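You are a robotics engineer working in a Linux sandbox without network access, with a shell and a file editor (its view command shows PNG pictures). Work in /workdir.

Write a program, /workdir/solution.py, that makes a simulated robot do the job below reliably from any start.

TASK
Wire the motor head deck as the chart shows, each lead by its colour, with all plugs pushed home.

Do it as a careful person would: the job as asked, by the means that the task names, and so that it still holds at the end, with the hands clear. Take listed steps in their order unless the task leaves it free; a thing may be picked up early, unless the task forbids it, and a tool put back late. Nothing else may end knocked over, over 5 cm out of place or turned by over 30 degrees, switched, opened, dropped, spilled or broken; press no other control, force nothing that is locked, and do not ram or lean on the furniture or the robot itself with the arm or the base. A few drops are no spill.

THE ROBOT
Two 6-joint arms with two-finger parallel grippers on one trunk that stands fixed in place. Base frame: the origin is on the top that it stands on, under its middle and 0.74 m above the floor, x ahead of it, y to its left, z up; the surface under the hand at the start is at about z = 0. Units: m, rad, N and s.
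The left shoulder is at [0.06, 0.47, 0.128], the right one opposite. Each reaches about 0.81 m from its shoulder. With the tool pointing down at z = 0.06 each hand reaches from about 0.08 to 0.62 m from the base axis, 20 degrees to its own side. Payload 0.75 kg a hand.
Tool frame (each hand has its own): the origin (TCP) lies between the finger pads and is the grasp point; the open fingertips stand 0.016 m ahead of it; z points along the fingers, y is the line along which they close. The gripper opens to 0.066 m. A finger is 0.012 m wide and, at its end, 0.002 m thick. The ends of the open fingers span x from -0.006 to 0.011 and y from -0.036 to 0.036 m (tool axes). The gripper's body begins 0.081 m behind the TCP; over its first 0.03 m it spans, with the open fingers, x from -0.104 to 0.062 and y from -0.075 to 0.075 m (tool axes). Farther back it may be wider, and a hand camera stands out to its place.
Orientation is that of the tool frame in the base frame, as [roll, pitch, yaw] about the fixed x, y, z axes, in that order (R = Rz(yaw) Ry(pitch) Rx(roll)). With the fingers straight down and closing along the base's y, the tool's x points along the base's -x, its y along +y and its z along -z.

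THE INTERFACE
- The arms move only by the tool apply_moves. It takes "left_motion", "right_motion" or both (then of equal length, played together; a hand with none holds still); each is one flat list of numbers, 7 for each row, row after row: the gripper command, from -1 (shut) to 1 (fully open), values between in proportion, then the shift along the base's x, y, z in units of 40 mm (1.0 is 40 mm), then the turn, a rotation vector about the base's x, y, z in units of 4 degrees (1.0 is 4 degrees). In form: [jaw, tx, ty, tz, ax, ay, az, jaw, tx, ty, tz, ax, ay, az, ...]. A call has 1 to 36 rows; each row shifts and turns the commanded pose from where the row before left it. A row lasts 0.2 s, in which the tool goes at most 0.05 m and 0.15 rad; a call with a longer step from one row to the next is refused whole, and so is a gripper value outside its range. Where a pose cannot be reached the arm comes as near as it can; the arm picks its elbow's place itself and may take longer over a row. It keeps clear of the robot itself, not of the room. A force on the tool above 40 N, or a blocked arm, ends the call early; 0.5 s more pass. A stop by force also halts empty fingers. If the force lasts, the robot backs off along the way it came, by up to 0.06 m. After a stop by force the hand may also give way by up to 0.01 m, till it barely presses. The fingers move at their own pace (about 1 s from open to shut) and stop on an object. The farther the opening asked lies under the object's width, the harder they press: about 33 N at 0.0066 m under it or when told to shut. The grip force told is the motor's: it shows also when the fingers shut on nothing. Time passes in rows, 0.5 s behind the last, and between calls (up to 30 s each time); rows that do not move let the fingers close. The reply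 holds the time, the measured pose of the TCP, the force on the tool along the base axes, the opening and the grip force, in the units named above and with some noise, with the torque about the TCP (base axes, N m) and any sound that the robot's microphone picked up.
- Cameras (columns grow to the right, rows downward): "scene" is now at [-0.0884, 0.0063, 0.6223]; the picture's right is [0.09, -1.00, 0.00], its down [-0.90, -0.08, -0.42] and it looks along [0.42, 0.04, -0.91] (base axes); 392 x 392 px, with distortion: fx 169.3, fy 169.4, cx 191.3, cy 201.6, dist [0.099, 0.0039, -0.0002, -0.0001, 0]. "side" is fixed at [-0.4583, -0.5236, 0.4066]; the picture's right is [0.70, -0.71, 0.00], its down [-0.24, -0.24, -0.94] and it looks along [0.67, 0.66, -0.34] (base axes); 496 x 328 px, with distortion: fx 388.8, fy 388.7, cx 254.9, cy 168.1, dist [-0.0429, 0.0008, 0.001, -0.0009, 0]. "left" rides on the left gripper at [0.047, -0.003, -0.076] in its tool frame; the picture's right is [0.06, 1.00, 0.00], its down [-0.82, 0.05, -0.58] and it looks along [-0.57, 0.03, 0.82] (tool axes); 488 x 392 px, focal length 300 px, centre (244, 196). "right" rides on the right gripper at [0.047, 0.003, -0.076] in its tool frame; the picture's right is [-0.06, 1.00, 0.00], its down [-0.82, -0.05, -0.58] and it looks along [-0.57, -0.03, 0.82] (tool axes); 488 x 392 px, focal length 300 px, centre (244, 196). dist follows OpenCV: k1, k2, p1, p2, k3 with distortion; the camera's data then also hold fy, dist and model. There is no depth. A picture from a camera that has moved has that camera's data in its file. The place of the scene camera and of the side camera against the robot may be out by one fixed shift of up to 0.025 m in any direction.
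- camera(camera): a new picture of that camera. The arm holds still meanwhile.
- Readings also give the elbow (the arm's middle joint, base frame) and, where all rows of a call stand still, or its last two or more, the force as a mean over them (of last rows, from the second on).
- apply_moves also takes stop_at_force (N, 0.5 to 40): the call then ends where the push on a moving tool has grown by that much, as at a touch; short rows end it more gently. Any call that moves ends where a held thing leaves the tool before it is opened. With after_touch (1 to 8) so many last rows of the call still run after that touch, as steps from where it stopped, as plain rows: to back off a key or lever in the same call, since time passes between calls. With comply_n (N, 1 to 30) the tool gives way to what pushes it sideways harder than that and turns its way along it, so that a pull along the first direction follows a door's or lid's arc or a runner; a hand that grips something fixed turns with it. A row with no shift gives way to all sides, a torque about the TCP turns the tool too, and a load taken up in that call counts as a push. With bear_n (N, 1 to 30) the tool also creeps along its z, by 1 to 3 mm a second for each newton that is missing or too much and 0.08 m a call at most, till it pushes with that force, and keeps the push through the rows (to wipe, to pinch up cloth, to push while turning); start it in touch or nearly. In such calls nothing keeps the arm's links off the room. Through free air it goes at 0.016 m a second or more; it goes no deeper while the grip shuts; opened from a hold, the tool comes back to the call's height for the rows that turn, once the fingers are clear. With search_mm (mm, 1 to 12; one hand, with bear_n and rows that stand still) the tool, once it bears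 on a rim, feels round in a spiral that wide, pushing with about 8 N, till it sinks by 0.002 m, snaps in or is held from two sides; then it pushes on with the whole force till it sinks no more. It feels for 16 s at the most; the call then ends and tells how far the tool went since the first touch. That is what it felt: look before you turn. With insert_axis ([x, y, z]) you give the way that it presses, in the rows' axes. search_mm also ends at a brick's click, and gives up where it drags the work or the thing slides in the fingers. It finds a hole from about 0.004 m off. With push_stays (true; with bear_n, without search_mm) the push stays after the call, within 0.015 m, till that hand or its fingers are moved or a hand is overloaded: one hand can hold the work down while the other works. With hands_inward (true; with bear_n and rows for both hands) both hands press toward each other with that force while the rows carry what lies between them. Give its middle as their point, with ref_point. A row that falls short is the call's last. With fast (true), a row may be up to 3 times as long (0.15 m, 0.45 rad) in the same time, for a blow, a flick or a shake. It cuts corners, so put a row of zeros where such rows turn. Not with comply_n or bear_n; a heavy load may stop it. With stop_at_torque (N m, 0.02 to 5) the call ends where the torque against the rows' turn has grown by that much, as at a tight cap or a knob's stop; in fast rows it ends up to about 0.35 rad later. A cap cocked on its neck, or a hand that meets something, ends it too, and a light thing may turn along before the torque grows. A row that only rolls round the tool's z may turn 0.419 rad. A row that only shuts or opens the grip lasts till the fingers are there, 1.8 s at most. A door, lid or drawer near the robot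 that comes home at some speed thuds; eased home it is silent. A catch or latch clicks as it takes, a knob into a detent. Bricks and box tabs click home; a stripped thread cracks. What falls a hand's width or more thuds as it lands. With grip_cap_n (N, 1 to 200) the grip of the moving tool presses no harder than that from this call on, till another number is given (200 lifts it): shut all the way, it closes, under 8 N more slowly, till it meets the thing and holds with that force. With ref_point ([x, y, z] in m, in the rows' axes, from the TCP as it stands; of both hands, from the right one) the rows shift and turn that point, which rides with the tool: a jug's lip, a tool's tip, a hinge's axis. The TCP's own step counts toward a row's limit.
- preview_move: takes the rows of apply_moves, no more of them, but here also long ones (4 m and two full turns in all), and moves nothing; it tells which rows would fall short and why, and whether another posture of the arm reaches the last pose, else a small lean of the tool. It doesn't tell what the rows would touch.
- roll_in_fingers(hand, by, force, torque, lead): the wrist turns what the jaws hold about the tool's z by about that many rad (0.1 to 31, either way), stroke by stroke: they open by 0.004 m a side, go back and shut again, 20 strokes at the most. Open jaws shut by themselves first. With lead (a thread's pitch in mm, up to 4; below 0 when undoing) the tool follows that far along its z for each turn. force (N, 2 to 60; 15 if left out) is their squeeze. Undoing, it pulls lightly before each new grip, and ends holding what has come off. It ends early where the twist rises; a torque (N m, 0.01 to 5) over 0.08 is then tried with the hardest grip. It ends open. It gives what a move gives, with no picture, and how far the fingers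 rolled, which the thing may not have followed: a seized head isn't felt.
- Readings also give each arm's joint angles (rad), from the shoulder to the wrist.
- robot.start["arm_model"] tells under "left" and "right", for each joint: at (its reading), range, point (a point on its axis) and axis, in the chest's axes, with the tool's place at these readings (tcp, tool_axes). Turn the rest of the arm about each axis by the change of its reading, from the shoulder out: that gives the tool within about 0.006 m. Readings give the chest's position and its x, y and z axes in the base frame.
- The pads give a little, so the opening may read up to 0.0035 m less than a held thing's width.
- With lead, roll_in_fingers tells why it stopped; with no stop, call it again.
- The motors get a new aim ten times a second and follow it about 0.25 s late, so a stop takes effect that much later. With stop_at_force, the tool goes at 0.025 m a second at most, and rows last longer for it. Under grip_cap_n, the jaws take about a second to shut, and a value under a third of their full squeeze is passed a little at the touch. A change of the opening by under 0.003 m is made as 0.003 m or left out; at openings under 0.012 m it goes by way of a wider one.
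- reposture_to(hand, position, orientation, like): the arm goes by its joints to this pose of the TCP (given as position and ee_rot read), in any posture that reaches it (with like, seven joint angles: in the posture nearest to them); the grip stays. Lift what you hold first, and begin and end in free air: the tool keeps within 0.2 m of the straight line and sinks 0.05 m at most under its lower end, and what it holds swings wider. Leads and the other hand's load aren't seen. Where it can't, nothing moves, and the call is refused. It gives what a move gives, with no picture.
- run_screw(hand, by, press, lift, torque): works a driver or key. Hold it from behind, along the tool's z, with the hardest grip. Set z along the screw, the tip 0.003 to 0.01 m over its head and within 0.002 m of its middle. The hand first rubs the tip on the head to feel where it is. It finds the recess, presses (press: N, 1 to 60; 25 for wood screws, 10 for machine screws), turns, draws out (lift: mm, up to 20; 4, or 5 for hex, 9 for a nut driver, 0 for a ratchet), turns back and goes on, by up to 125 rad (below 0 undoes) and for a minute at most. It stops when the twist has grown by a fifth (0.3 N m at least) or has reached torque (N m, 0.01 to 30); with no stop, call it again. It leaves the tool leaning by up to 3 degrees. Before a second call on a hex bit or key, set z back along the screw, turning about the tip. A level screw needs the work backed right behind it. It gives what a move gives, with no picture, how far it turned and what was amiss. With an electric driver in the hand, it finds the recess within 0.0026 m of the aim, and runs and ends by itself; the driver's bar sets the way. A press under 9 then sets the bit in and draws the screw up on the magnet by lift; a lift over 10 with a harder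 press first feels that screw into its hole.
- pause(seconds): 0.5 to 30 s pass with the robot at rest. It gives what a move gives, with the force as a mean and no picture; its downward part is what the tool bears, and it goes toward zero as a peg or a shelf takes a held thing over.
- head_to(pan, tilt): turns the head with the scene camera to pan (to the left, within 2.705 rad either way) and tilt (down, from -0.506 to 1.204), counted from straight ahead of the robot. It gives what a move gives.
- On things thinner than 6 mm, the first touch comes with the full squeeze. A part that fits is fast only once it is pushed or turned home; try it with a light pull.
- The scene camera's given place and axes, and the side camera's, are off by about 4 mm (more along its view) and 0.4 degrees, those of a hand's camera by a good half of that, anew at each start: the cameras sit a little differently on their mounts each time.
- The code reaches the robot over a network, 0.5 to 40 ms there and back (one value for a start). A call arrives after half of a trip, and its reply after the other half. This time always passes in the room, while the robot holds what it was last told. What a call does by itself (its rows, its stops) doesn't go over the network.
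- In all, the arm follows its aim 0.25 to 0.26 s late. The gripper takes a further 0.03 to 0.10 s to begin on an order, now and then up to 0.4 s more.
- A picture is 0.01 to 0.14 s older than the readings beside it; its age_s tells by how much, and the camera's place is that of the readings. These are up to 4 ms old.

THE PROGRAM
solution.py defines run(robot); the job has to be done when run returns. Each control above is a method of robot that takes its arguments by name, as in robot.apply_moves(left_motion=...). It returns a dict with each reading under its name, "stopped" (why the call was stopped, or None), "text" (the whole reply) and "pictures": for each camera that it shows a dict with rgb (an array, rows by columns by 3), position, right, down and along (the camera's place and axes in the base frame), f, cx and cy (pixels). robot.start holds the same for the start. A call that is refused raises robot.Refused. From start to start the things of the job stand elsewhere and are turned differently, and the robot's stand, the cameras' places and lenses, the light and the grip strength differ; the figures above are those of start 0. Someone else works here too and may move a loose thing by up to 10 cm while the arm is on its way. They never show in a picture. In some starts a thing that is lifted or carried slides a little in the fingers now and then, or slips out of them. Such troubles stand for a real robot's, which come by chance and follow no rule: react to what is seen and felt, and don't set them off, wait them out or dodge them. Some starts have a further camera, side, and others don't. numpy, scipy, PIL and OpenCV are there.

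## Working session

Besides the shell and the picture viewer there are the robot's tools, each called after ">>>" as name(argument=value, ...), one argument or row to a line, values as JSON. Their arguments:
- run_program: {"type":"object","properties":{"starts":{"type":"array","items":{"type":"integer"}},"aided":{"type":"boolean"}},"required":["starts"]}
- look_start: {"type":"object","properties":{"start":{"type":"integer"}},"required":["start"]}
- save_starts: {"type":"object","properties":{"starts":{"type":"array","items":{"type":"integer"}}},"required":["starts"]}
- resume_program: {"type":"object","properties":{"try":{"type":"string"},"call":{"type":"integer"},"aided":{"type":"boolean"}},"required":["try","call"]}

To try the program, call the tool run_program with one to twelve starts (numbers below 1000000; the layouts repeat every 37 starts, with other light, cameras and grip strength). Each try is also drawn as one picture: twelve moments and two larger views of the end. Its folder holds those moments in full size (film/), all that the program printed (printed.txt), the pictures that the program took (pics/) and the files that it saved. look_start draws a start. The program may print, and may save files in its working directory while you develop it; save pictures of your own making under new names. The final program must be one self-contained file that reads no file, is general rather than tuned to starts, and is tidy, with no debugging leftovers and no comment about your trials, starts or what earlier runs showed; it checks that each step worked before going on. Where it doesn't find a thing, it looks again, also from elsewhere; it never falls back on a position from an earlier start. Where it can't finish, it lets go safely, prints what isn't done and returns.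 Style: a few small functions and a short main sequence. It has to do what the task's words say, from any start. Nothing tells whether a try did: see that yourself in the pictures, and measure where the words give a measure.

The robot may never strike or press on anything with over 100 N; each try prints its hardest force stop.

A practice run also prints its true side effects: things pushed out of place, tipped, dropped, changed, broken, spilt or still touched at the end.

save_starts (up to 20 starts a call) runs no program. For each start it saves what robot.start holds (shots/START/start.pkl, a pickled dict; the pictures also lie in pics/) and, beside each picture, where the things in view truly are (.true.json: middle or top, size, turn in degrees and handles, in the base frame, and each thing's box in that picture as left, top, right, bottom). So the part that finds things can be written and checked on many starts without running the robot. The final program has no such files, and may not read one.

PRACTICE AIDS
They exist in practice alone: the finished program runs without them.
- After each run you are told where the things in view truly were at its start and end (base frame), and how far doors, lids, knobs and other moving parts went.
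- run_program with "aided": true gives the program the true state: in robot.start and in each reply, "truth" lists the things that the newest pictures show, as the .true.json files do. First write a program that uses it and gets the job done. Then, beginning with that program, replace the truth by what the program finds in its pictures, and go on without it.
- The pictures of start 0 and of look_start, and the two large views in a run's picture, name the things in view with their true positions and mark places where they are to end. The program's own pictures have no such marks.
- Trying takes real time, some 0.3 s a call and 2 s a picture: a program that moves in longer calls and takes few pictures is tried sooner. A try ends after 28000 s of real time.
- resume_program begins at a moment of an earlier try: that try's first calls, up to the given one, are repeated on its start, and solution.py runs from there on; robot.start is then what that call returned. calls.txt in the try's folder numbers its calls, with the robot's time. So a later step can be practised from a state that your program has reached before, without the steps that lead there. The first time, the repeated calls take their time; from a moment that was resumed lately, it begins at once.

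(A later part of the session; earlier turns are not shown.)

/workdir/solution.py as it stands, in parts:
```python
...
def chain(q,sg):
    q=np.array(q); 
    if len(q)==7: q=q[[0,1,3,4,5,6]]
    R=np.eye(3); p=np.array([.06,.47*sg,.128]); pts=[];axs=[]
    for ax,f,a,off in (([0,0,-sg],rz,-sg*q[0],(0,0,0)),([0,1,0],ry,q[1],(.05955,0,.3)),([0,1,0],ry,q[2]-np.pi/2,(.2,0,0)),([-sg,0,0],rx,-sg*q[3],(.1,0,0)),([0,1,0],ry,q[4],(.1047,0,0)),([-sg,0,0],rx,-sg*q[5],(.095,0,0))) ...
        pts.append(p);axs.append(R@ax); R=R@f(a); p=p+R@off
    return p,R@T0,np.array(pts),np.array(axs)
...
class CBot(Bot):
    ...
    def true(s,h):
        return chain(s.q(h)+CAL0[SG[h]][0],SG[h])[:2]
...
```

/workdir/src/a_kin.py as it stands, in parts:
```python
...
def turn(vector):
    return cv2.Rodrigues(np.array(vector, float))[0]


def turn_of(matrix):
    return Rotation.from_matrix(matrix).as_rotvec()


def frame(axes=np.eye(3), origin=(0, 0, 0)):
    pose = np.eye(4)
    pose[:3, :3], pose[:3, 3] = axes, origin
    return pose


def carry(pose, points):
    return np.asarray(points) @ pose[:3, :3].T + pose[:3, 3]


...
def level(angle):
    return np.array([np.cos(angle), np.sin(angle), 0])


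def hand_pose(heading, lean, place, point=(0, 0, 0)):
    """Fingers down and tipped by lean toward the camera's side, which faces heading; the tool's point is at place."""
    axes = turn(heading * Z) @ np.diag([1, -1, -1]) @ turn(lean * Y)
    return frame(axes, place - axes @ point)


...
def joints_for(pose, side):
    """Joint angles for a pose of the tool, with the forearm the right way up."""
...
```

```bash
cd /workdir; cat > src/b_arm.py <<'E'


# ---------------------------------------------------------------- cameras and arms

class Trouble(Exception):
    """A step did not do what it should."""


class View:
    """A picture with the pose and the lens of its camera."""

    def __init__(self, picture, before=np.eye(4), after=np.eye(4)):
        self.rgb = np.asarray(picture["rgb"])
        u, _, v = np.linalg.svd(np.c_[picture["right"], picture["down"], picture["along"]])
        self.given = frame(u @ v, picture["position"])
        self.pose = before @ self.given @ after
        self.focal, self.centre = picture["f"], np.array([picture["cx"], picture["cy"]]) - 0.5
        self.lens = np.array(picture.get("dist", np.zeros(5)), float)

    def project(self, points, pose=None):
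        pose = self.pose if pose is None else pose
        seen = (points - pose[:3, 3]) @ pose[:3, :3]
        return seen[..., :2] / np.maximum(seen[..., 2:], MM) * self.focal + self.centre

    def on_level(self, pixels, height):
        flat = (np.array(pixels, float) - self.centre) / self.focal
        rays = cv2.undistortPoints(flat.reshape(-1, 1, 2), np.eye(3), self.lens)[:, 0]
        rays = np.c_[rays, np.ones(len(rays))] @ self.pose[:3, :3].T
        return self.pose[:3, 3] + rays * (height - self.pose[2, 3]) / np.minimum(rays[:, 2:], -1e-3)


class Arm:
    """One arm, driven in true poses: its readings are corrected by the calibration in self.errors."""
    STIFFNESS = np.array([150, 200, 210, 60, 100, 10])
    STICTION = np.zeros(6)

    def __init__(self, robot, name, side):
        self.robot, self.name, self.side = robot, name, side
        self.errors = np.zeros(12)
        self.read(robot.start)
        self.aim, self.opening = self.q, self.width
        reading = frame(Rotation.from_euler("xyz", robot.start[name + "_ee_rot"]).as_matrix(), robot.start[name + "_position"])
        self.nominal_mount = np.linalg.inv(reading) @ View(robot.start["pictures"][name]).pose

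    def read(self, reply):
        self.reply = reply
        self.q = np.delete(reply[self.name + "_joint angles"], 2)
        self.width = reply[self.name + "_gripper_width"]

    def tool(self, q=None, errors=None):
        return chain((self.q if q is None else q) + (self.errors if errors is None else errors)[:6], self.side)[0]

    def mount(self, errors=None):
        errors = self.errors if errors is None else errors
        return self.nominal_mount @ frame(turn(errors[6:9]), errors[9:])

    def joints(self, pose):
        return joints_for(pose, self.side) - self.errors[:6]

    def reaches(self, pose):
        q = self.joints(pose)
        return np.all((q > LOWEST) & (q < HIGHEST)) and np.abs(self.tool(q) - pose).max() < MM

    def look(self):
        picture = self.robot.camera(camera=self.name)["pictures"][self.name]
        view = View(picture, self.tool() @ np.linalg.inv(chain(self.q, self.side)[0]), np.linalg.inv(self.nominal_mount) @ self.mount())
        view.q = self.q
        return view

    def play(self, aims, rest=0, **options):
        """Sends the arm through these joint angles, a row for each."""
        poses = [chain(q, self.side)[0] for q in [self.aim, *aims]]
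        jaw = np.clip(self.opening / 0.033 - 1, -1, 1)
        rows = [np.r_[jaw, (b[:3, 3] - a[:3, 3]) / 0.04, turn_of(b[:3, :3] @ a[:3, :3].T) / (4 * DEG)] for a, b in zip(poses, poses[1:])]
        rows += [np.r_[jaw, np.zeros(6)]] * rest
        for first in range(0, len(rows), 36):
            self.read(self.robot.apply_moves(**{self.name + "_motion": np.ravel(rows[first:first + 36]).tolist()}, **options))
            if self.reply["stopped"] or "out of reach" in self.reply["text"]:
                self.aim = self.q
                return False
        self.aim = aims[-1] if len(aims) else self.aim
        return True

    def way(self, q, goal, step):
        """Joint angles along a straight way of the tool from q to goal."""
        (start, _), (end, _) = chain(q, self.side), chain(goal, self.side)
        count = int(np.linalg.norm(end[:3, 3] - start[:3, 3]) / step) + 1
        while True:
            parts = np.linspace(0, 1, count + 1)
            axes = [chain(q + (goal - q) * s, self.side)[0][:3, :3] for s in parts]
            if max(np.linalg.norm(turn_of(b @ a.T)) for a, b in zip(axes, axes[1:])) < 0.14:
                return [joints_for(frame(a, start[:3, 3] * (1 - s) + end[:3, 3] * s), self.side) for a, s in zip(axes[1:], parts[1:])]
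            count += 1

    def move(self, *poses, step=0.04, **options):
        aims = [self.aim]
        for pose in poses:
            aims += self.way(aims[-1], self.joints(pose), step)
        return self.play(aims[1:], **options)
E
cat > src/c_deck.py <<'E'


# ---------------------------------------------------------------- the deck

DISC_RADIUS, DISC_TOP = 0.148, 0.0142
BLOCKS = {"MAINS": np.array([[-60.4, 22.9, 0], [-22.9, 121.7, 40.3]]) * MM,
          "MOTOR": np.array([[11.2, 6.4, 0], [49.2, 106.4, 54.3]]) * MM,
          "SWITCH": np.array([[-120.3, -35.1, 0], [-82.9, 36.3, 44.4]]) * MM,
          "BOARD": np.array([[-51.9, -109.0, 0], [35.2, -33.8, 40.4]]) * MM}
MOTOR_BODY = np.array([[45, -5, 0], [120, 70, 70]]) * MM
SOCKETS = {f"{block} {name}": np.r_[BLOCKS[block][:, :2].mean(0) + np.array([x, y]) * MM, BLOCKS[block][1, 2]]
           for block, name, x, y in [("MAINS", "L", 0, 32), ("MAINS", "N", 0, 0), ("MAINS", "E", 0, -32),
                                     ("MOTOR", "E", 0, 32), ("MOTOR", "A", 0, 0), ("MOTOR", "B", 0, -32),
                                     ("SWITCH", "IN", 0, 17), ("SWITCH", "OUT", 0, -17), ("BOARD", "A", 23, 17),
                                     ("BOARD", "B", 23, -17), ("BOARD", "L", -23, 17), ("BOARD", "N", -23, -17)]}
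CORNERS = np.array([[x, y, top] for (x0, y0, _), (x1, y1, top) in BLOCKS.values() for x, y in ((x0, y0), (x1, y1))])
OPEN_FINGERS = [np.array([(0, 190), (146, 128), (150, 160), (70, 392), (0, 392)]),
                np.array([(488, 190), (340, 128), (334, 160), (400, 392), (488, 392)])]
RED, GREEN, LIGHT, DARK, RING = range(5)


def sample(image, pixels, how=cv2.INTER_LINEAR):
    return cv2.remap(image, pixels[..., 0].astype("f4"), pixels[..., 1].astype("f4"), how, borderValue=0)


def deck_edges():
    """Points on the deck's edges, each with its direction, its kind of contrast and the normals of its two faces."""
    edges = []
    for block, kind in (("SWITCH", RED), ("BOARD", GREEN), ("MAINS", LIGHT)):
        (x0, y0, _), (x1, y1, top) = BLOCKS[block]
        corners, normals = np.array([(x0, y0, 0), (x1, y0, 0), (x1, y1, 0), (x0, y1, 0)]), [-Y, X, Y, -X]
        for i in range(4):
            a, b, high, low = corners[i], corners[(i + 1) % 4], top * Z, DISC_TOP * Z
            for start, end, face, count in ((a + high, b + high, Z, 12), (b + low, a + low, -Z, 6), (b + high, b + low, normals[(i + 1) % 4], 4)):
                edges += [(start + (end - start) * (k + 0.5) / count, end - start, kind, face, normals[i]) for k in range(count)]
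    edges += [(level(a) * DISC_RADIUS + DISC_TOP * Z, level(a + np.pi / 2), DARK, Z, level(a)) for a in np.arange(90) * 4 * DEG]
    for name, place in SOCKETS.items():
        radius, kind = (2.2 * MM, DARK) if name.startswith("MAINS") else (2.6 * MM, RING)
        edges += [(place + level(a) * radius, level(a + np.pi / 2), kind, Z, -Z) for a in np.arange(8) * 45 * DEG]
    points, along, kinds, face, other = map(np.array, zip(*edges))
    return points, along / np.linalg.norm(along, axis=1)[:, None], kinds, face, other


EDGES = deck_edges()


def hidden(points, eye):
    """Which points of the deck its blocks hide from the eye."""
    covered = np.zeros(len(points), bool)
    for low, high in [*BLOCKS.values(), MOTOR_BODY]:
        a, b = (low + MM - points) / (eye - points + 1e-9), (high - MM - points) / (eye - points + 1e-9)
        covered |= np.maximum(np.minimum(a, b).max(1), 0) < np.maximum(a, b).min(1)
    return covered


def outline(view, camera):
    """The deck's outline points that this camera pose (deck axes) shows: points, kinds, pixels and inward normals."""
    points, along, kinds, face, other = EDGES
    to_eye = camera[:3, 3] - points
    front = (face * to_eye).sum(1) > 0
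    keep = (front != ((other * to_eye).sum(1) > 0)) & (to_eye @ camera[:3, 2] < -0.03) & ~hidden(points, camera[:3, 3])
    pixels = view.project(points[keep], camera)
    tangent = view.project((points + along * MM)[keep], camera) - pixels
    tangent *= np.where(front[keep], 1, -1)[:, None] / (np.linalg.norm(tangent, axis=1)[:, None] + 1e-9)
    return points[keep], kinds[keep], pixels, tangent[:, ::-1] * [1, -1]


def contrasts(rgb):
    r, g, b = cv2.split(rgb.astype("f4"))
    light = np.log((r + g + b) / 3 + 25)
    return [2 * (r - g) / (r + g + 40), 3 * (g - r) / (r + g + 40), 0.8 * light, -0.8 * light, 1.5 * light]


def free_part(view, fingers=OPEN_FINGERS):
    free = cv2.fillPoly(np.ones(view.rgb.shape[:2], "f4"), fingers, 0)
    return cv2.erode(free, np.ones((5, 5)), borderValue=0)


def nudged(pose, step):
    return frame(turn(step[:3]) @ pose[:3, :3], pose[:3, 3] + step[3:])


def coarse_cameras(view, camera, layers, free):
    """Camera poses near the given one, at which the deck's outline lies best on the picture's edges."""
    slopes = [[cv2.Sobel(cv2.GaussianBlur(layer, (0, 0), 2.5), -1, *way, scale=1.5) * free for way in ((1, 0), (0, 1))] for layer in layers[:RING]]
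    shifts, found = np.array(list(itertools.product(range(-48, 49, 4), repeat=2))), []
    for roll, ahead in itertools.product(np.arange(-6, 7, 3) * DEG, (-0.01, 0, 0.01)):
        trial = camera @ frame(turn(roll * Z), ahead * Z)
        _, kinds, pixels, normals = outline(view, trial)
        score = np.zeros(len(shifts))
        for kind in set(kinds) - {RING}:
            at, normal = pixels[kinds == kind, None] + shifts, normals[kinds == kind]
            score += np.tanh(sample(slopes[kind][0], at) * normal[:, :1] + sample(slopes[kind][1], at) * normal[:, 1:]).sum(0)
        right, down = shifts[score.argmax()] / 330
        found.append((score.max(), trial @ frame(turn([down, -right, 0]))))
    return [pose for _, pose in sorted(found, key=lambda item: -item[0])[:3]]


def edge_offsets(layers, free, kinds, pixels, normals, spread):
    """How far along its normal each outline point finds its edge, and how clearly."""
    steps = np.arange(-3 * spread - 2, 3 * spread + 2.1, 0.5)
    at = pixels[:, None] + steps[:, None] * normals[:, None]
    strength = np.zeros(at.shape[:2])
    for kind in set(kinds):
        line = sample(layers[kind], at[kinds == kind])
        if kind != RING:
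            strength[kinds == kind, 2:-2] = line[:, 4:] - line[:, :-4]
        elif spread <= 2:
            strength[kinds == kind, 3:-3] = line[:, 3:-3] - np.maximum(line[:, 6:], line[:, :-6])
    strength = (np.maximum(strength, 0) * sample(free, at, cv2.INTER_NEAREST)) ** 4
    weight = strength / (0.15**4 + strength.max(1, keepdims=True)) * np.exp(-0.5 * (steps / spread) ** 2)
    total = weight.sum(1) + 1e-9
    return weight @ steps / total, total / (total + 0.5)


def fit_camera(view, camera, layers, free, doubt, spreads=(6, 4, 4, 3, 2, 2, 1.5, 1.5, 1, 1, 1)):
    """Pulls the camera's pose till the deck's outline lies on the edges; also gives how many points agree."""
    moved = np.zeros(6)
    for spread in spreads:
        points, kinds, pixels, normals = outline(view, camera)
        offsets, clear = edge_offsets(layers, free, kinds, pixels, normals, spread)
        slope = np.array([((view.project(points, nudged(camera, d)) - pixels) * normals).sum(1) for d in np.eye(6) * 1e-5]).T / 1e-5
        weight = 2 * clear / (spread**2 + (1.5 * offsets) ** 2)
        step = np.linalg.solve(slope.T * weight @ slope + np.diag(doubt**-2), slope.T * weight @ offsets - moved / doubt**2)
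        camera, moved = nudged(camera, step), moved + step
    return (clear / (1 + 2 * offsets**2)).sum(), camera


def track_deck(view, deck):
    """The camera's pose in the deck's axes, from an open hand's picture, and how many outline points agree."""
    layers, free = contrasts(view.rgb), free_part(view)
    sharp = [cv2.GaussianBlur(layer, (0, 0), 0.7) for layer in layers]
    starts = coarse_cameras(view, np.linalg.inv(deck) @ view.pose, layers, free)
    return max((fit_camera(view, start, sharp, free, np.repeat([0.07, 0.012], 3)) for start in starts), key=lambda fit: fit[0])


def patches(view, mask):
    """Middle and area, on the level of the blocks' tops, of each solid patch of the mask."""
    size = 2 * int(0.005 * view.focal / view.pose[2, 3] + 0.5) + 1
    mask = cv2.morphologyEx(cv2.morphologyEx(mask.astype("u1"), cv2.MORPH_OPEN, np.ones((2, 2))), cv2.MORPH_CLOSE, np.ones((3, 3)))
    found = []
    for contour in cv2.findContours(cv2.morphologyEx(mask, cv2.MORPH_OPEN, np.ones((size, size))), cv2.RETR_EXTERNAL, cv2.CHAIN_APPROX_NONE)[0]:
        moments = cv2.moments(cv2.convexHull(view.on_level(contour[:, 0], 0.035)[:, :2].astype("f4")))
        if moments["m00"] > 5e-4:
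            found.append((np.array([moments["m10"], moments["m01"], 0]) / moments["m00"], moments["m00"]))
    return found


def rough_deck(view):
    """The deck's pose from its red and its green block, or None."""
    red, green = contrasts(cv2.GaussianBlur(view.rgb, (0, 0), 0.7))[:2]
    switch, board = (BLOCKS[name].mean(0) * [1, 1, 0] for name in ("SWITCH", "BOARD"))
    best, deck = 12, None
    for (a, area_a), (b, area_b) in itertools.product(patches(view, red > 0.55), patches(view, (green > 0.3) & (view.rgb[..., 1] > view.rgb[..., 2]))):
        misfit = ((np.linalg.norm(b - a) - np.linalg.norm(board - switch)) / 0.01) ** 2 + (np.log([area_a / 0.0028, area_b / 0.0065]) ** 2).sum() / 0.15
        if misfit < best and np.linalg.norm(a) < 0.6:
            axes = turn((np.arctan2(*(b - a)[1::-1]) - np.arctan2(*(board - switch)[1::-1])) * Z)
            best, deck = misfit, frame(axes, (a + b) / 2 - axes @ (switch + board) / 2)
    return deck
E
cat > build.sh <<'E'
#!/bin/bash
# build.sh extra files...: core modules + extras -> solution.py
cd /workdir; cat src/[a-y]_*.py "$@" > solution.py; python3 -m py_compile solution.py
E
chmod +x build.sh; ./build.sh; cat > tmp/t1.py <<'E'
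import sys; sys.path.insert(0,'.')
from solution import *
import pickle
np.set_printoptions(precision=3,suppress=True,linewidth=170)
for s in range(24):
    S=pickle.load(open(f'shots/{s}/start.pkl','rb'))
    d=rough_deck(View(S['pictures']['scene']))
    print(s,None if d is None else (d[:2,3],np.degrees(turn_of(d[:3,:3])[2]).round(1)))
for r in ('004',):
    log=pickle.load(open(f'runs/{r}_start0/log.pkl','rb'))
    D=frame(turn(.004*Z),[.24,.049,0])
    for l in log:
        if l.get('cam') in('left','right'):
            v=View(l['reply']['pictures'][l['cam']]); d=rough_deck(v)
            n,c=track_deck(v,D if d is None else d); e=v.pose@np.linalg.inv(c)
            print(l['cam'],None if d is None else (d[:2,3],np.degrees(turn_of(d[:3,:3])[2]).round(1)),round(n),e[:3,3],np.degrees(turn_of(e[:3,:3])))
E
python3 tmp/t1.py
```

```text
0 (array([0.236, 0.05 ]), np.float64(-1.5))
1 (array([0.349, 0.088]), np.float64(-1.2))
2 (array([0.341, 0.007]), np.float64(-1.2))
3 (array([ 0.277, -0.06 ]), np.float64(-1.1))
4 (array([ 0.19 , -0.051]), np.float64(-0.7))
5 (array([0.341, 0.001]), np.float64(-0.3))
6 (array([ 0.333, -0.001]), np.float64(-2.1))
7 (array([ 0.337, -0.005]), np.float64(-1.0))
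8 (array([0.347, 0.   ]), np.float64(-3.0))
9 (array([0.256, 0.   ]), np.float64(-1.8))
10 (array([ 0.279, -0.05 ]), np.float64(-0.9))
11 (array([0.343, 0.103]), np.float64(-0.3))
12 (array([ 0.292, -0.065]), np.float64(-1.0))
13 (array([ 0.302, -0.041]), np.float64(-0.7))
14 (array([0.293, 0.034]), np.float64(-0.6))
15 (array([ 0.179, -0.017]), np.float64(-1.8))
16 (array([0.338, 0.111]), np.float64(0.0))
17 (array([0.28 , 0.053]), np.float64(-1.2))
18 (array([ 0.282, -0.061]), np.float64(-3.2))
19 (array([ 0.348, -0.008]), np.float64(-1.7))
20 (array([0.291, 0.041]), np.float64(-1.7))
21 (array([0.238, 0.003]), np.float64(-0.7))
22 (array([ 0.332, -0.014]), np.float64(-2.1))
23 (array([0.337, 0.007]), np.float64(0.0))
left (array([0.257, 0.048]), np.float64(-5.3)) 136 [ 0.255  0.047 -0.002] [-0.281 -2.229 -3.66 ]
left (array([0.255, 0.056]), np.float64(-1.4)) 150 [0.255 0.049 0.001] [ 0.335 -2.172 -4.444]
left (array([0.261, 0.047]), np.float64(-6.9)) 137 [0.256 0.047 0.007] [ 1.129 -2.054 -4.641]
left (array([0.252, 0.051]), np.float64(-3.6)) 161 [0.25  0.048 0.004] [ 1.791 -2.465 -5.136]
left (array([0.249, 0.055]), np.float64(-5.0)) 170 [0.245 0.052 0.002] [ 2.034 -2.512 -5.188]
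left (array([0.243, 0.065]), np.float64(-6.9)) 136 [ 0.238  0.054 -0.003] [ 2.228 -3.215 -5.568]
left (array([0.249, 0.048]), np.float64(-4.8)) 174 [0.247 0.049 0.004] [ 1.684 -1.414 -4.284]
left (array([0.25 , 0.046]), np.float64(-6.0)) 150 [0.246 0.048 0.004] [ 1.232 -0.921 -3.894]
left (array([0.247, 0.05 ]), np.float64(-5.3)) 159 [0.249 0.051 0.004] [ 2.054 -2.198 -4.619]
left (array([0.25 , 0.051]), np.float64(-5.0)) 154 [0.249 0.05  0.003] [ 1.848 -2.472 -4.938]
left (array([0.251, 0.069]), np.float64(4.6)) 144 [0.253 0.048 0.002] [ 0.887 -2.113 -4.956]
left (array([0.257, 0.051]), np.float64(-3.7)) 163 [0.257 0.049 0.006] [ 0.798 -2.353 -4.641]
left (array([0.253, 0.055]), np.float64(-2.7)) 163 [0.253 0.055 0.004] [ 1.318 -1.707 -3.614]
left (array([0.256, 0.054]), np.float64(-4.0)) 151 [0.257 0.053 0.004] [ 0.947 -3.042 -4.792]
left (array([0.253, 0.059]), np.float64(-0.4)) 144 [ 0.252  0.049 -0.001] [ 0.369 -2.176 -4.578]
right (array([0.261, 0.02 ]), np.float64(-6.9)) 149 [ 0.255  0.016 -0.026] [-8.315 -1.953 -5.665]
right (array([0.264, 0.033]), np.float64(-4.5)) 165 [ 0.264  0.03  -0.014] [-5.155 -3.569 -5.418]
right (array([0.271, 0.038]), np.float64(-7.1)) 147 [ 0.269  0.038 -0.004] [-1.822 -3.642 -5.567]
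right None 110 [ 0.271  0.04  -0.008] [-2.216 -3.181 -5.022]
right (array([0.268, 0.028]), np.float64(-2.2)) 144 [ 0.269  0.039 -0.015] [-3.258 -2.91  -4.825]
right (array([0.256, 0.014]), np.float64(-2.3)) 123 [ 0.253  0.043 -0.021] [-3.514 -0.026 -3.165]
right (array([0.273, 0.038]), np.float64(-3.7)) 177 [ 0.275  0.039 -0.008] [-3.176 -5.369 -5.669]
right (array([0.27 , 0.041]), np.float64(-5.0)) 180 [ 0.272  0.041 -0.007] [-2.867 -6.248 -5.784]
right (array([0.269, 0.04 ]), np.float64(-5.1)) 125 [ 0.268  0.043 -0.008] [-2.369 -4.532 -5.593]
right (array([0.268, 0.034]), np.float64(-3.3)) 163 [ 0.269  0.04  -0.012] [-3.023 -3.366 -5.181]
right (array([0.267, 0.034]), np.float64(-3.6)) 135 [ 0.268  0.032 -0.012] [-3.929 -3.435 -5.229]
right None 98 [ 0.266  0.034 -0.005] [-2.237 -3.862 -5.918]
right None 102 [ 0.261  0.033 -0.005] [-1.764 -4.343 -6.911]
right None 85 [ 0.262  0.034 -0.01 ] [-2.971 -1.922 -5.123]
right (array([0.263, 0.019]), np.float64(-0.6)) 137 [ 0.263  0.021 -0.024] [-7.115 -2.801 -4.332]
```

```bash
cd /workdir; cat > tmp/t2.py <<'E'
import sys; sys.path.insert(0,'.')
from solution import *
import pickle,json,glob
np.set_printoptions(precision=3,suppress=True,linewidth=200)
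for s in range(24):
    S=pickle.load(open(f'shots/{s}/start.pkl','rb'))
    d=rough_deck(View(S['pictures']['scene']))[:3,3]
    T={}
    for f in glob.glob(f'shots/{s}/pics/*.true.json'):
        t=json.load(open(f)); t=t['things'] if isinstance(t,dict) else t
        for x in t:
            if 'plug' in x['name']: T[tuple(x['centre'])]=x
    def far(sock,side): return np.linalg.norm((d+SOCKETS[sock]-SHOULDER*[1,side,1])[:2])
    out=[]
    for c in('brown','blue','green','black','red','white'):
        P=[x for x in T.values() if x['name'].startswith(c)]
        out.append('%s %s %4d'%(c[:3],(np.mean([x['centre'] for x in P],0)[:2]*1e3).round().astype(int),P[0]['yaw']-90+360) if P else c+' ?')
    print(s,(d[:2]*1e3).round(),'L:BN %.2f SI %.2f'%(far('BOARD N',1),far('SWITCH IN',1)),'R:MA %.2f MB %.2f'%(far('MOTOR A',-1),far('MOTOR B',-1)),' | '.join(out))
E
python3 tmp/t2.py
```

```text
0 [236.  50.] L:BN 0.53 SI 0.41 R:MA 0.61 MB 0.58 bro [290 246]  169 | blu [ 88 215]  165 | gre [206 426]  156 | bla [ 220 -144]  194 | red [  94 -176]  167 | white ?
1 [349.  88.] L:BN 0.54 SI 0.41 R:MA 0.69 MB 0.66 bro [233 250]  184 | blu [217 377]  215 | gre [295 490]  144 | bla [ 162 -100]  156 | red [ 229 -199]  211 | white ?
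2 [341.   7.] L:BN 0.61 SI 0.48 R:MA 0.62 MB 0.59 bro [222 205]  177 | blu [366 294]  152 | gre [194 284]  216 | bla [ 153 -127]  180 | red [ 165 -288]  141 | white ?
3 [277. -60.] L:BN 0.65 SI 0.53 R:MA 0.53 MB 0.50 bro [190 143]  169 | blu [112 143]  158 | gre [186 316]  172 | bla [ 156 -243]  165 | red [ 288 -336]  182 | white ?
4 [190. -51.] L:BN 0.62 SI 0.50 R:MA 0.50 MB 0.47 bro [  8 126]  196 | blu [ 38 252]  160 | gre [136 314]  166 | bla [ 180 -282]  192 | red [  -4 -268]  153 | white ?
5 [341.   1.] L:BN 0.61 SI 0.49 R:MA 0.61 MB 0.59 bro [186 234]  185 | blu [166 310]  166 | gre [290 386]  143 | bla [ 160 -115]  179 | red [ 169 -243]  205 | white ?
6 [333.  -1.] L:BN 0.61 SI 0.49 R:MA 0.61 MB 0.58 bro [184 229]  183 | blu [212 297]  175 | gre [294 355]  158 | bla [132 -94]  146 | red [ 154 -207]  189 | white ?
7 [337.  -5.] L:BN 0.61 SI 0.49 R:MA 0.60 MB 0.58 bro [266 178]  183 | blu [231 296]  188 | gre [289 416]  196 | bla [ 351 -202]  167 | red [ 120 -172]  185 | white ?
8 [347.   0.] L:BN 0.61 SI 0.49 R:MA 0.61 MB 0.59 bro [289 226]  177 | blu [282 293]  180 | gre [126 292]  183 | bla [ 144 -145]  157 | red [ 240 -248]  188 | white ?
9 [256.   0.] L:BN 0.58 SI 0.46 R:MA 0.57 MB 0.54 bro [ 96 202]  157 | blu [ 94 307]  153 | gre [214 366]  172 | bla [  31 -180]  177 | red [ 262 -286]  173 | white ?
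10 [279. -50.] L:BN 0.64 SI 0.52 R:MA 0.54 MB 0.51 bro [308 163]  166 | blu [188 233]  182 | gre [263 358]  173 | bla [ 112 -262]  197 | red [ 191 -339]  163 | white ?
11 [343. 103.] L:BN 0.52 SI 0.39 R:MA 0.70 MB 0.67 bro [274 300]  210 | blu [130 297]  173 | gre [262 454]  170 | bla [264 -80]  143 | red [ 340 -204]  169 | white ?
12 [292. -65.] L:BN 0.66 SI 0.53 R:MA 0.53 MB 0.50 bro [280 136]  158 | blu [122 150]  165 | gre [317 347]  187 | bla [ 176 -220]  203 | red [ 149 -316]  188 | white ?
13 [302. -41.] L:BN 0.63 SI 0.51 R:MA 0.56 MB 0.53 bro [324 166]  189 | blu [164 152]  172 | gre [168 260]  170 | bla [ 110 -163]  179 | red [ 112 -323]  199 | white ?
14 [293.  34.] L:BN 0.56 SI 0.44 R:MA 0.62 MB 0.59 bro [241 227]  210 | blu [122 279]  162 | gre [205 449]  208 | bla [  74 -112]  174 | red [ 169 -126]  198 | white ?
15 [179. -17.] L:BN 0.58 SI 0.47 R:MA 0.53 MB 0.50 bro [111 194]  195 | blu [  5 176]  208 | gre [163 364]  187 | bla [ 143 -202]  182 | red [  46 -292]  196 | white ?
16 [338. 111.] L:BN 0.51 SI 0.38 R:MA 0.71 MB 0.68 bro [314 330]  179 | blu [220 392]  208 | gre [324 486]  195 | bla [ 246 -134]  181 | red [126 -69]  179 | white ?
17 [280.  53.] L:BN 0.54 SI 0.42 R:MA 0.63 MB 0.60 bro [254 242]  151 | blu [342 352]  200 | gre [160 305]  155 | bla [ 233 -133]  164 | red [ 176 -182]  163 | white ?
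18 [282. -61.] L:BN 0.65 SI 0.53 R:MA 0.53 MB 0.50 bro [218 136]  175 | blu [114 209]  185 | gre [256 310]  166 | bla [ 289 -250]  204 | red [ 212 -320]  209 | white ?
19 [348.  -8.] L:BN 0.62 SI 0.50 R:MA 0.61 MB 0.58 bro [383 186]  195 | blu [190 278]  156 | gre [298 353]  171 | bla [ 132 -159]  196 | red [ 307 -288]  197 | white ?
20 [291.  41.] L:BN 0.55 SI 0.43 R:MA 0.62 MB 0.60 bro [182 206]  160 | blu [136 338]  166 | gre [299 403]  209 | bla [ 291 -191]  191 | red [ 143 -200]  179 | white ?
21 [238.   3.] L:BN 0.57 SI 0.46 R:MA 0.57 MB 0.54 bro [ 87 150]  205 | blu [ 74 242]  173 | gre [ 80 322]  165 | bla [ 242 -213]  185 | red [  98 -225]  206 | white ?
22 [332. -14.] L:BN 0.62 SI 0.50 R:MA 0.59 MB 0.57 bro [202 184]  199 | blu [194 290]  186 | gre [192 367]  166 | bla [ 284 -195]  154 | red [ 194 -181]  198 | white ?
23 [337.   7.] L:BN 0.60 SI 0.48 R:MA 0.62 MB 0.59 bro [224 207]  159 | blu [284 287]  160 | gre [162 361]  145 | bla [ 231 -175]  194 | red [ 152 -239]  191 | white ?
```

```bash
cd /workdir; cat > src/d_cal.py <<'E'


# ---------------------------------------------------------------- calibration

def unit(vector):
    return np.asarray(vector, float) / np.linalg.norm(vector)


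def looking_pose(arm, eye, target, heading):
    """The tool's pose that points its camera from the eye at the target, drawn toward the shoulder till it is in reach."""
    for back in np.arange(0, 0.4, 0.02):
        place = eye + unit((SHOULDER * [1, arm.side, 1] - eye) * [1, 1, 0]) * back
        along = unit(target - place)
        right = unit(np.cross(along, level(heading)))
        pose = frame(np.c_[right, np.cross(along, right), along], place) @ np.linalg.inv(arm.mount())
        if arm.reaches(pose):
            return pose
    raise Trouble("no place to look from")


def park(arm):
    arm.move(hand_pose(np.pi - arm.side * 45 * DEG, 0, np.array([0.22, 0.36 * arm.side, 0.24])))


def adjust(arms, deck, sightings):
    """Fits the arms' joint and camera errors and the deck's pose to all sightings of the deck."""
    doubt = np.r_[np.array([2, 2, 2, 4, 3, 4, 0.25, 0.25, 0.25]) * DEG, np.array([2, 2, 3]) * MM]

    def misfit(x):
        pose, rows = frame(turn(x[2] * Z), [x[0], x[1], 0]), [x[3:] / np.tile(doubt, len(arms))]
        for arm, view, camera in sightings:
            errors = x[3:].reshape(-1, 12)[arms.index(arm)]
            eye = arm.tool(view.q, errors) @ np.linalg.inv(chain(view.q, arm.side)[0]) @ view.given @ frame(turn(errors[6:9]), errors[9:])
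            gap = carry(np.linalg.inv(eye) @ pose, CORNERS) - carry(np.linalg.inv(camera), CORNERS)
            rows.append((gap / [1.5 * MM, 1.5 * MM, 2 * MM]).ravel())
        return np.concatenate(rows)

    start = np.r_[deck[:2, 3], turn_of(deck[:3, :3])[2], np.ravel([arm.errors for arm in arms])]
    x = least_squares(misfit, start, loss="soft_l1", f_scale=2, x_scale=0.01, ftol=1e-4).x
    for arm, errors in zip(arms, x[3:].reshape(-1, 12)):
        arm.errors = errors
    return frame(turn(x[2] * Z), [x[0], x[1], 0])


def find_deck(robot):
    for pan, tilt in ((0, 1.1), (0.3, 1.2), (-0.3, 1.2), (0, 0.8)):
        robot.head_to(pan=pan, tilt=tilt)
        deck = rough_deck(View(robot.camera(camera="scene")["pictures"]["scene"]))
        if deck is not None:
            return deck
    raise Trouble("the deck was not found")


def calibrate(arms, deck):
    """Each hand looks at the deck from several sides, which tells where the deck and the hands truly are."""
    sightings = []
    for arm in arms:
        seen = 0
        for swing, aside, height in ((90, 0.05, 0.3), (90, 0.17, 0.2), (135, 0.1, 0.24), (180, 0.06, 0.25), (45, 0.03, 0.24), (0, 0.13, 0.22), (-45, 0.08, 0.25), (-80, 0.08, 0.24)):
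            heading, middle = np.pi - arm.side * swing * DEG, deck[:3, 3] + [-0.02, 0, 0.03]
            eye = np.maximum(middle + level(heading) * aside + height * Z, [0.1, -1, 0])
            arm.move(looking_pose(arm, eye, middle - level(heading) * 0.02, heading))
            view = arm.look()
            guesses = [deck] if seen else [deck, rough_deck(view)]
            agree, camera = max((track_deck(view, guess) for guess in guesses if guess is not None), key=lambda fit: fit[0])
            note("calib", arm.name, round(agree), ((view.pose @ np.linalg.inv(camera))[:3, 3] - deck[:3, 3]) / MM)
            if agree > 70:
                sightings.append((arm, view, camera))
                deck, seen = adjust(arms, deck, sightings), seen + 1
        park(arm)
        if seen < 4:
            raise Trouble(f"the {arm.name} hand did not see the deck")
    return deck
E
cat > dev/log.py <<'E'


# ---- development only
import pickle, traceback, time
np.set_printoptions(precision=2, suppress=True, linewidth=200)
LOG = []
CLOCK = [0]
def note(*a):
    print("%6.1f #%d" % (CLOCK[0], sum(1 for l in LOG if 'call' in l)), *a)
def keep(**k):
    LOG.append(k)
class Logged:
    def __init__(s, robot):
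        s.robot, s.start, s.Refused, s.truth = robot, robot.start, robot.Refused, robot.start.get("truth")
    def __getattr__(s, name):
        def call(**k):
            r = getattr(s.robot, name)(**k)
            CLOCK[0] = r.get("t", CLOCK[0])
            if "truth" in r: s.truth = r["truth"]
            q = {a: b for a, b in r.items() if a != "pictures"}
            q["pictures"] = {c: {a: (cv2.imencode(".png", b)[1] if a == "rgb" else b) for a, b in p.items()} for c, p in (r.get("pictures") or {}).items()}
            LOG.append(dict(call=name, args=k, reply=q))
            if name == "apply_moves" and (r["stopped"] or "out of reach" in r["text"] or "heard" in r):
                note("   !", (r["stopped"] or "")[:110], [(a, b) for a, b in r.items() if "reach" in a or a == "heard"])
            return r
        return call
def logged(main):
    def run(robot):
        t = time.time()
        try:
            main(Logged(robot))
        except Exception:
            traceback.print_exc(file=__import__("sys").stdout)
        print("wall %.0f cpu %.0f" % (time.time() - t, time.process_time()))
        pickle.dump(LOG, open("log.pkl", "wb"))
    return run
E
cat > dev/f1.py <<'E'
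def main(robot):
    arms=[Arm(robot,'left',1),Arm(robot,'right',-1)]
    for arm in arms: park(arm)
    deck=calibrate(arms,find_deck(robot))
    note(deck[:3,3]/MM,turn_of(deck[:3,:3])/DEG)
    for arm in arms: note(arm.errors[:9]/DEG,arm.errors[9:]/MM)
    keep(deck=deck,errors=[a.errors for a in arms])
    rng=np.random.default_rng(1)
    for arm in arms:
        for x,y in ((0.12,0.2),(0.3,0.22),(0.25,0.38)):
            eye=np.array([x,y*arm.side+deck[1,3],0.3])
            arm.move(looking_pose(arm,eye,eye*[1,1,0]+[0.04,0,0],np.pi)); v=arm.look(); keep(view=v.pose,tag='survey')
        for base in ([0.2,0.25*arm.side,0.12],[0.28,0.0,0.16]):
            for i in range(10):
                T=hand_pose(np.pi-arm.side*np.pi/3,-0.4,np.array(base)+rng.uniform(-1,1,3)*(0.02 if i%2 else 0.006))
                q0=arm.q; arm.move(T); keep(side=arm.side,q0=q0,aim=arm.aim,q=arm.q,F=arm.reply[arm.name+'_ft_force'],T=arm.reply[arm.name+'_torque'])
        park(arm)
run=logged(main)
E
./build.sh dev/log.py dev/f1.py
```

```text
(no output)
```

>>> run_program(
  starts=[0,16,4,12],
  aided=true,
)

```text
start 0: the program ran to its end; ended at 104 s after 92 calls; force stops 0; side effects: none; picture: runs/015_start0/film.png
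truly, at the start (base frame, m): brown lead middle [0.376, 0.249, 0.002]; brown bullet plug middle [0.283, 0.264, 0.006], turned -101.0 degrees; brown bullet plug middle [0.297, 0.227, 0.006], turned -101.0 degrees; black lead middle [0.302, -0.116, 0.009]; black bullet plug middle [0.207, -0.13, 0.006], turned -76.0 degrees; black bullet plug middle [0.234, -0.158, 0.006], turned -76.0 degrees; blue lead middle [0.183, 0.203, 0.01]; blue bullet plug middle [0.082, 0.234, 0.006], turned -105.0 degrees; blue bullet plug middle [0.093, 0.196, 0.006], turned -105.0 degrees; green lead middle [0.286, 0.391, 0.002]; green bullet plug middle [0.204, 0.445, 0.006], turned -114.0 degrees; green bullet plug middle [0.208, 0.406, 0.006], turned -114.0 degrees; red lead middle [0.19, -0.198, 0.002]; red bullet plug middle [0.089, -0.157, 0.006], turned -103.0 degrees; red bullet plug middle [0.1, -0.195, 0.006], turned -103.0 degrees; white lead middle [0.148, -0.273, 0.002]
truly, at the end (base frame, m): brown lead middle [0.376, 0.249, 0.002]; brown bullet plug middle [0.283, 0.264, 0.006], turned -101.0 degrees; brown bullet plug middle [0.297, 0.227, 0.006], turned -101.0 degrees; black lead middle [0.302, -0.116, 0.009]; black bullet plug middle [0.207, -0.13, 0.006], turned -76.0 degrees; black bullet plug middle [0.234, -0.158, 0.006], turned -76.0 degrees; blue lead middle [0.183, 0.203, 0.01]; blue bullet plug middle [0.082, 0.234, 0.006], turned -105.0 degrees; blue bullet plug middle [0.093, 0.196, 0.006], turned -105.0 degrees; green lead middle [0.286, 0.391, 0.002]; green bullet plug middle [0.204, 0.445, 0.006], turned -114.0 degrees; green bullet plug middle [0.208, 0.406, 0.006], turned -114.0 degrees; red lead middle [0.19, -0.198, 0.002]; red bullet plug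 middle [0.089, -0.157, 0.006], turned -103.0 degrees; red bullet plug middle [0.1, -0.195, 0.006], turned -103.0 degrees; white lead middle [0.148, -0.273, 0.002]
   7.0 #6 calib left 194 [12.52 -1.08  4.76]
   8.7 #8 calib left 158 [0.96 4.17 2.08]
  10.9 #10 calib left 170 [-1.18  0.99 -0.57]
  12.9 #12 calib left 142 [-0.64  0.16 -0.96]
  17.5 #14 calib left 188 [-0.63  0.52 -0.66]
  19.8 #16 calib left 140 [-0.23  0.11 -0.46]
  21.8 #18 calib left 159 [-0.69  0.07 -0.43]
  23.6 #20 calib left 159 [ 0.17  0.51 -0.58]
  30.1 #23 calib right 202 [39.43 -3.27 -3.3 ]
  32.3 #25 calib right 140 [-1.25  0.66 -2.6 ]
  34.9 #27 calib right 162 [ 0.17 -3.64  0.55]
  37.2 #29 calib right 144 [ 1.74 -0.86  0.33]
  41.8 #31 calib right 162 [ 1.4  -1.44 -0.01]
  44.3 #33 calib right 134 [ 0.36 -1.07  0.17]
  46.8 #34    !  [('right hand out of reach, approached as far as the arm can', 'row 7 (row 7: the arm is stretched; short by 0.004 m and 0.035 rad)')]
  46.8 #35 calib right 170 [-0.12 -1.79  0.06]
  48.9 #37 calib right 161 [0.54 0.61 0.26]
  53.3 #38 [251.43  49.75   0.  ] [ 0.    0.   -0.58]
  53.3 #38 [-2.18  0.15 -0.04  2.95 -0.39  1.96 -0.18  0.17  0.09] [ 1.39 -3.52  1.17]
  53.3 #38 [-2.15 -0.31 -0.17  4.16 -0.38 -6.9  -0.02 -0.02 -0.03] [-0.86 -1.34 -5.36]
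wall 87 cpu 7

start 16: the program ran to its end; ended at 104 s after 92 calls; force stops 0; side effects: none; picture: runs/015_start16/film.png
truly, at the start (base frame, m): brown lead middle [0.402, 0.33, 0.002]; brown bullet plug middle [0.305, 0.348, 0.006], turned -91.0 degrees; brown bullet plug middle [0.324, 0.313, 0.006], turned -91.0 degrees; black lead middle [0.334, -0.132, 0.002]; black bullet plug middle [0.236, -0.117, 0.006], turned -89.0 degrees; black bullet plug middle [0.257, -0.151, 0.006], turned -89.0 degrees; blue lead middle [0.305, 0.44, 0.002]; blue bullet plug middle [0.204, 0.403, 0.006], turned -62.0 degrees; blue bullet plug middle [0.236, 0.381, 0.006], turned -62.0 degrees; green lead middle [0.408, 0.51, 0.002]; green bullet plug middle [0.31, 0.5, 0.006], turned -75.0 degrees; green bullet plug middle [0.338, 0.471, 0.006], turned -73.0 degrees; red lead middle [0.224, -0.07, 0.002]; red bullet plug middle [0.116, -0.052, 0.006], turned -91.0 degrees; red bullet plug middle [0.135, -0.086, 0.006], turned -91.0 degrees; white lead middle [0.284, -0.331, 0.002]
truly, at the end (base frame, m): brown lead middle [0.402, 0.33, 0.002]; brown bullet plug middle [0.305, 0.348, 0.006], turned -91.0 degrees; brown bullet plug middle [0.324, 0.313, 0.006], turned -91.0 degrees; black lead middle [0.334, -0.132, 0.002]; black bullet plug middle [0.236, -0.117, 0.006], turned -89.0 degrees; black bullet plug middle [0.257, -0.151, 0.006], turned -89.0 degrees; blue lead middle [0.305, 0.44, 0.002]; blue bullet plug middle [0.204, 0.403, 0.006], turned -62.0 degrees; blue bullet plug middle [0.236, 0.381, 0.006], turned -62.0 degrees; green lead middle [0.408, 0.51, 0.002]; green bullet plug middle [0.31, 0.5, 0.006], turned -75.0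 degrees; green bullet plug middle [0.338, 0.471, 0.006], turned -73.0 degrees; red lead middle [0.224, -0.07, 0.002]; red bullet plug middle [0.116, -0.052, 0.006], turned -91.0 degrees; red bullet plug middle [0.135, -0.086, 0.006], turned -91.0 degrees; white lead middle [0.284, -0.331, 0.002]
   7.3 #6 calib left 178 [ -3.49 -10.49  -0.45]
   9.0 #8 calib left 147 [ 0.03 -0.    1.43]
  11.0 #10 calib left 159 [ 0.25  1.57 -0.73]
  13.0 #12 calib left 138 [-0.79  0.4  -1.33]
  17.4 #14 calib left 185 [-0.77  0.73 -0.64]
  19.7 #16 calib left 145 [-0.83  1.   -0.93]
  21.7 #18 calib left 151 [-0.45 -0.11 -0.31]
  23.6 #20 calib left 151 [-0.11  0.16 -0.36]
  30.6 #23 calib right 169 [3.44 0.64 7.11]
  32.5 #25 calib right 135 [-1.45 -0.3  -1.83]
  34.9 #27 calib right 147 [-0.07  2.26  0.06]
  37.2 #29 calib right 132 [-1.08  1.24 -0.53]
  42.1 #31 calib right 147 [-0.36 -1.11 -0.33]
  44.2 #33 calib right 129 [-0.81  0.17 -0.19]
  46.4 #35 calib right 170 [-0.59 -0.3  -0.66]
  48.5 #37 calib right 156 [-0.09  0.29 -0.68]
  52.8 #38 [341.37  98.67   0.  ] [ 0.    0.   -0.32]
  52.8 #38 [ 0.91  0.29 -0.62 -1.77 -0.64 -1.18 -0.13 -0.07 -0.05] [ 0.57 -1.46 -0.36]
  52.8 #38 [-0.46  0.45 -0.29  0.17  1.04 -2.48 -0.06  0.12  0.04] [2.28 1.69 0.86]
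wall 89 cpu 6

start 4: the program ran to its end; ended at 104 s after 92 calls; force stops 0; side effects: none; picture: runs/015_start4/film.png
truly, at the start (base frame, m): brown lead middle [0.093, 0.152, 0.002]; brown bullet plug middle [-0.006, 0.14, 0.006], turned -74.0 degrees; brown bullet plug middle [0.023, 0.113, 0.006], turned -74.0 degrees; black lead middle [0.265, -0.262, 0.002]; black bullet plug middle [0.167, -0.267, 0.006], turned -78.0 degrees; black bullet plug middle [0.193, -0.296, 0.006], turned -78.0 degrees; blue lead middle [0.13, 0.219, 0.002]; blue bullet plug middle [0.034, 0.271, 0.006], turned -110.0 degrees; blue bullet plug middle [0.041, 0.232, 0.006], turned -110.0 degrees; green lead middle [0.221, 0.294, 0.002]; green bullet plug middle [0.13, 0.333, 0.006], turned -104.0 degrees; green bullet plug middle [0.141, 0.295, 0.006], turned -104.0 degrees; red lead middle [0.085, -0.311, 0.002]; red bullet plug middle [-0.005, -0.249, 0.006], turned -117.0 degrees; red bullet plug middle [-0.002, -0.288, 0.006], turned -117.0 degrees; white lead middle [0.317, -0.503, 0.002]
truly, at the end (base frame, m): brown lead middle [0.093, 0.152, 0.002]; brown bullet plug middle [-0.006, 0.14, 0.006], turned -74.0 degrees; brown bullet plug middle [0.023, 0.113, 0.006], turned -74.0 degrees; black lead middle [0.265, -0.262, 0.002]; black bullet plug middle [0.167, -0.267, 0.006], turned -78.0 degrees; black bullet plug middle [0.193, -0.296, 0.006], turned -78.0 degrees; blue lead middle [0.13, 0.219, 0.002]; blue bullet plug middle [0.034, 0.271, 0.006], turned -110.0 degrees; blue bullet plug middle [0.041, 0.232, 0.006], turned -110.0 degrees; green lead middle [0.221, 0.294, 0.002]; green bullet plug middle [0.13, 0.333, 0.006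], turned -104.0 degrees; green bullet plug middle [0.141, 0.295, 0.006], turned -104.0 degrees; red lead middle [0.085, -0.311, 0.002]; red bullet plug middle [-0.005, -0.249, 0.006], turned -117.0 degrees; red bullet plug middle [-0.002, -0.288, 0.006], turned -117.0 degrees; white lead middle [0.317, -0.503, 0.002]
   7.2 #6 calib left 167 [-29.88   6.98   1.93]
   8.7 #8 calib left 155 [0.33 0.79 0.44]
  11.0 #10 calib left 168 [ 0.48  1.5  -1.35]
  13.0 #12 calib left 135 [ 0.2  -0.24 -0.95]
  17.5 #14 calib left 171 [-0.3   0.16 -0.7 ]
  19.5 #16 calib left 125 [-0.56  0.   -0.64]
  21.7 #18 calib left 149 [-0.24 -0.76 -0.41]
  23.5 #20 calib left 157 [-0.26  0.54 -0.42]
  29.8 #23 calib right 146 [-11.97   3.32   8.  ]
  32.1 #25 calib right 134 [-0.87 -5.81  1.31]
  34.6 #27 calib right 159 [ 0.89  0.87 -0.52]
  36.8 #29 calib right 127 [-0.1   0.64 -0.53]
  41.5 #31 calib right 152 [-0.57 -0.19 -0.74]
  43.7 #33 calib right 119 [-0.74 -0.01 -0.43]
  45.9 #35 calib right 172 [-0.22  0.33  0.2 ]
  47.9 #37 calib right 156 [-0.03  0.08 -0.38]
  52.1 #38 [191.99 -48.77   0.  ] [ 0.    0.   -0.51]
  52.1 #38 [ 1.79  0.9  -0.78 -4.87 -0.54  4.39 -0.19 -0.01 -0.03] [ 0.55 -0.39 -0.2 ]
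  52.1 #38 [-1.47  0.55 -0.43  2.24  1.64  1.81 -0.11  0.02  0.02] [ 0.18 -0.83  6.14]
wall 88 cpu 7

start 12: the program ran to its end; ended at 104 s after 92 calls; force stops 0; side effects: none; picture: runs/015_start12/film.png
truly, at the start (base frame, m): brown lead middle [0.366, 0.123, 0.002]; brown bullet plug middle [0.278, 0.156, 0.006], turned -112.0 degrees; brown bullet plug middle [0.283, 0.117, 0.006], turned -112.0 degrees; black lead middle [0.259, -0.213, 0.002]; black bullet plug middle [0.16, -0.208, 0.006], turned -67.0 degrees; black bullet plug middle [0.192, -0.231, 0.006], turned -67.0 degrees; blue lead middle [0.214, 0.163, 0.002]; blue bullet plug middle [0.116, 0.169, 0.006], turned -105.0 degrees; blue bullet plug middle [0.127, 0.131, 0.006], turned -105.0 degrees; green lead middle [0.404, 0.359, 0.002]; green bullet plug middle [0.305, 0.363, 0.006], turned -83.0 degrees; green bullet plug middle [0.329, 0.331, 0.006], turned -83.0 degrees; red lead middle [0.246, -0.301, 0.002]; red bullet plug middle [0.137, -0.301, 0.006], turned -82.0 degrees; red bullet plug middle [0.161, -0.332, 0.006], turned -82.0 degrees; white lead middle [0.383, -0.363, 0.002]
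truly, at the end (base frame, m): brown lead middle [0.366, 0.123, 0.002]; brown bullet plug middle [0.278, 0.156, 0.006], turned -112.0 degrees; brown bullet plug middle [0.283, 0.117, 0.006], turned -112.0 degrees; black lead middle [0.259, -0.213, 0.002]; black bullet plug middle [0.16, -0.208, 0.006], turned -67.0 degrees; black bullet plug middle [0.192, -0.231, 0.006], turned -67.0 degrees; blue lead middle [0.214, 0.163, 0.002]; blue bullet plug middle [0.116, 0.169, 0.006], turned -105.0 degrees; blue bullet plug middle [0.127, 0.131, 0.006], turned -105.0 degrees; green lead middle [0.404, 0.359, 0.002]; green bullet plug middle [0.305, 0.363, 0.006], turned -83.0 degrees; green bullet plug middle [0.329, 0.331, 0.006], turned -83.0 degrees; red lead middle [0.246, -0.301, 0.002]; red bullet plug middle [0.137, -0.301, 0.006], turned -82.0 degrees; red bullet plug middle [0.161, -0.332, 0.006], turned -82.0 degrees; white lead middle [0.383, -0.363, 0.002]
   7.2 #6 calib left 155 [-17.41  10.21   6.62]
   8.7 #8 calib left 154 [1.26 4.   0.27]
  10.9 #10 calib left 155 [ 0.55  0.12 -1.4 ]
  12.9 #12 calib left 129 [-0.16 -0.38 -1.31]
  17.3 #14 calib left 166 [-0.02  0.8  -0.72]
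  19.5 #16 calib left 140 [-1.   -0.11 -0.9 ]
  21.6 #18 calib left 147 [-0.18 -0.49 -0.51]
  23.4 #20 calib left 147 [ 0.08  0.51 -0.98]
  29.5 #23 calib right 166 [ -4.91 -12.53  -4.08]
  31.6 #25 calib right 137 [0.64 2.21 0.88]
  34.0 #27 calib right 161 [-1.07  1.76 -0.54]
  36.1 #29 calib right 139 [-0.62  0.12 -0.77]
  41.0 #31 calib right 162 [-0.42 -1.16 -0.83]
  43.4 #33 calib right 138 [-1.01 -1.51 -0.7 ]
  45.7 #35 calib right 167 [-0.35  0.65 -0.19]
  47.7 #37 calib right 157 [-0.12  0.22 -0.55]
  51.9 #38 [290.28 -48.8    0.  ] [0.   0.   0.78]
  51.9 #38 [ 0.41  0.4  -0.33 -2.18  0.78  2.91 -0.3   0.08  0.06] [-1.29 -1.46  5.13]
  51.9 #38 [ 0.67  0.15 -0.36 -0.52 -1.3   0.84 -0.13  0.17  0.08] [ 2.68  0.09 -4.35]
wall 84 cpu 7
```

```bash
ls /workdir/runs
```

```text
003_start0
004_start0
005_start0
006_start0
007_start0
008_start0
009_start0
010_start0
011_start0
012_start0
013_start0
014_start0
015_start0
015_start12
015_start16
015_start4
```

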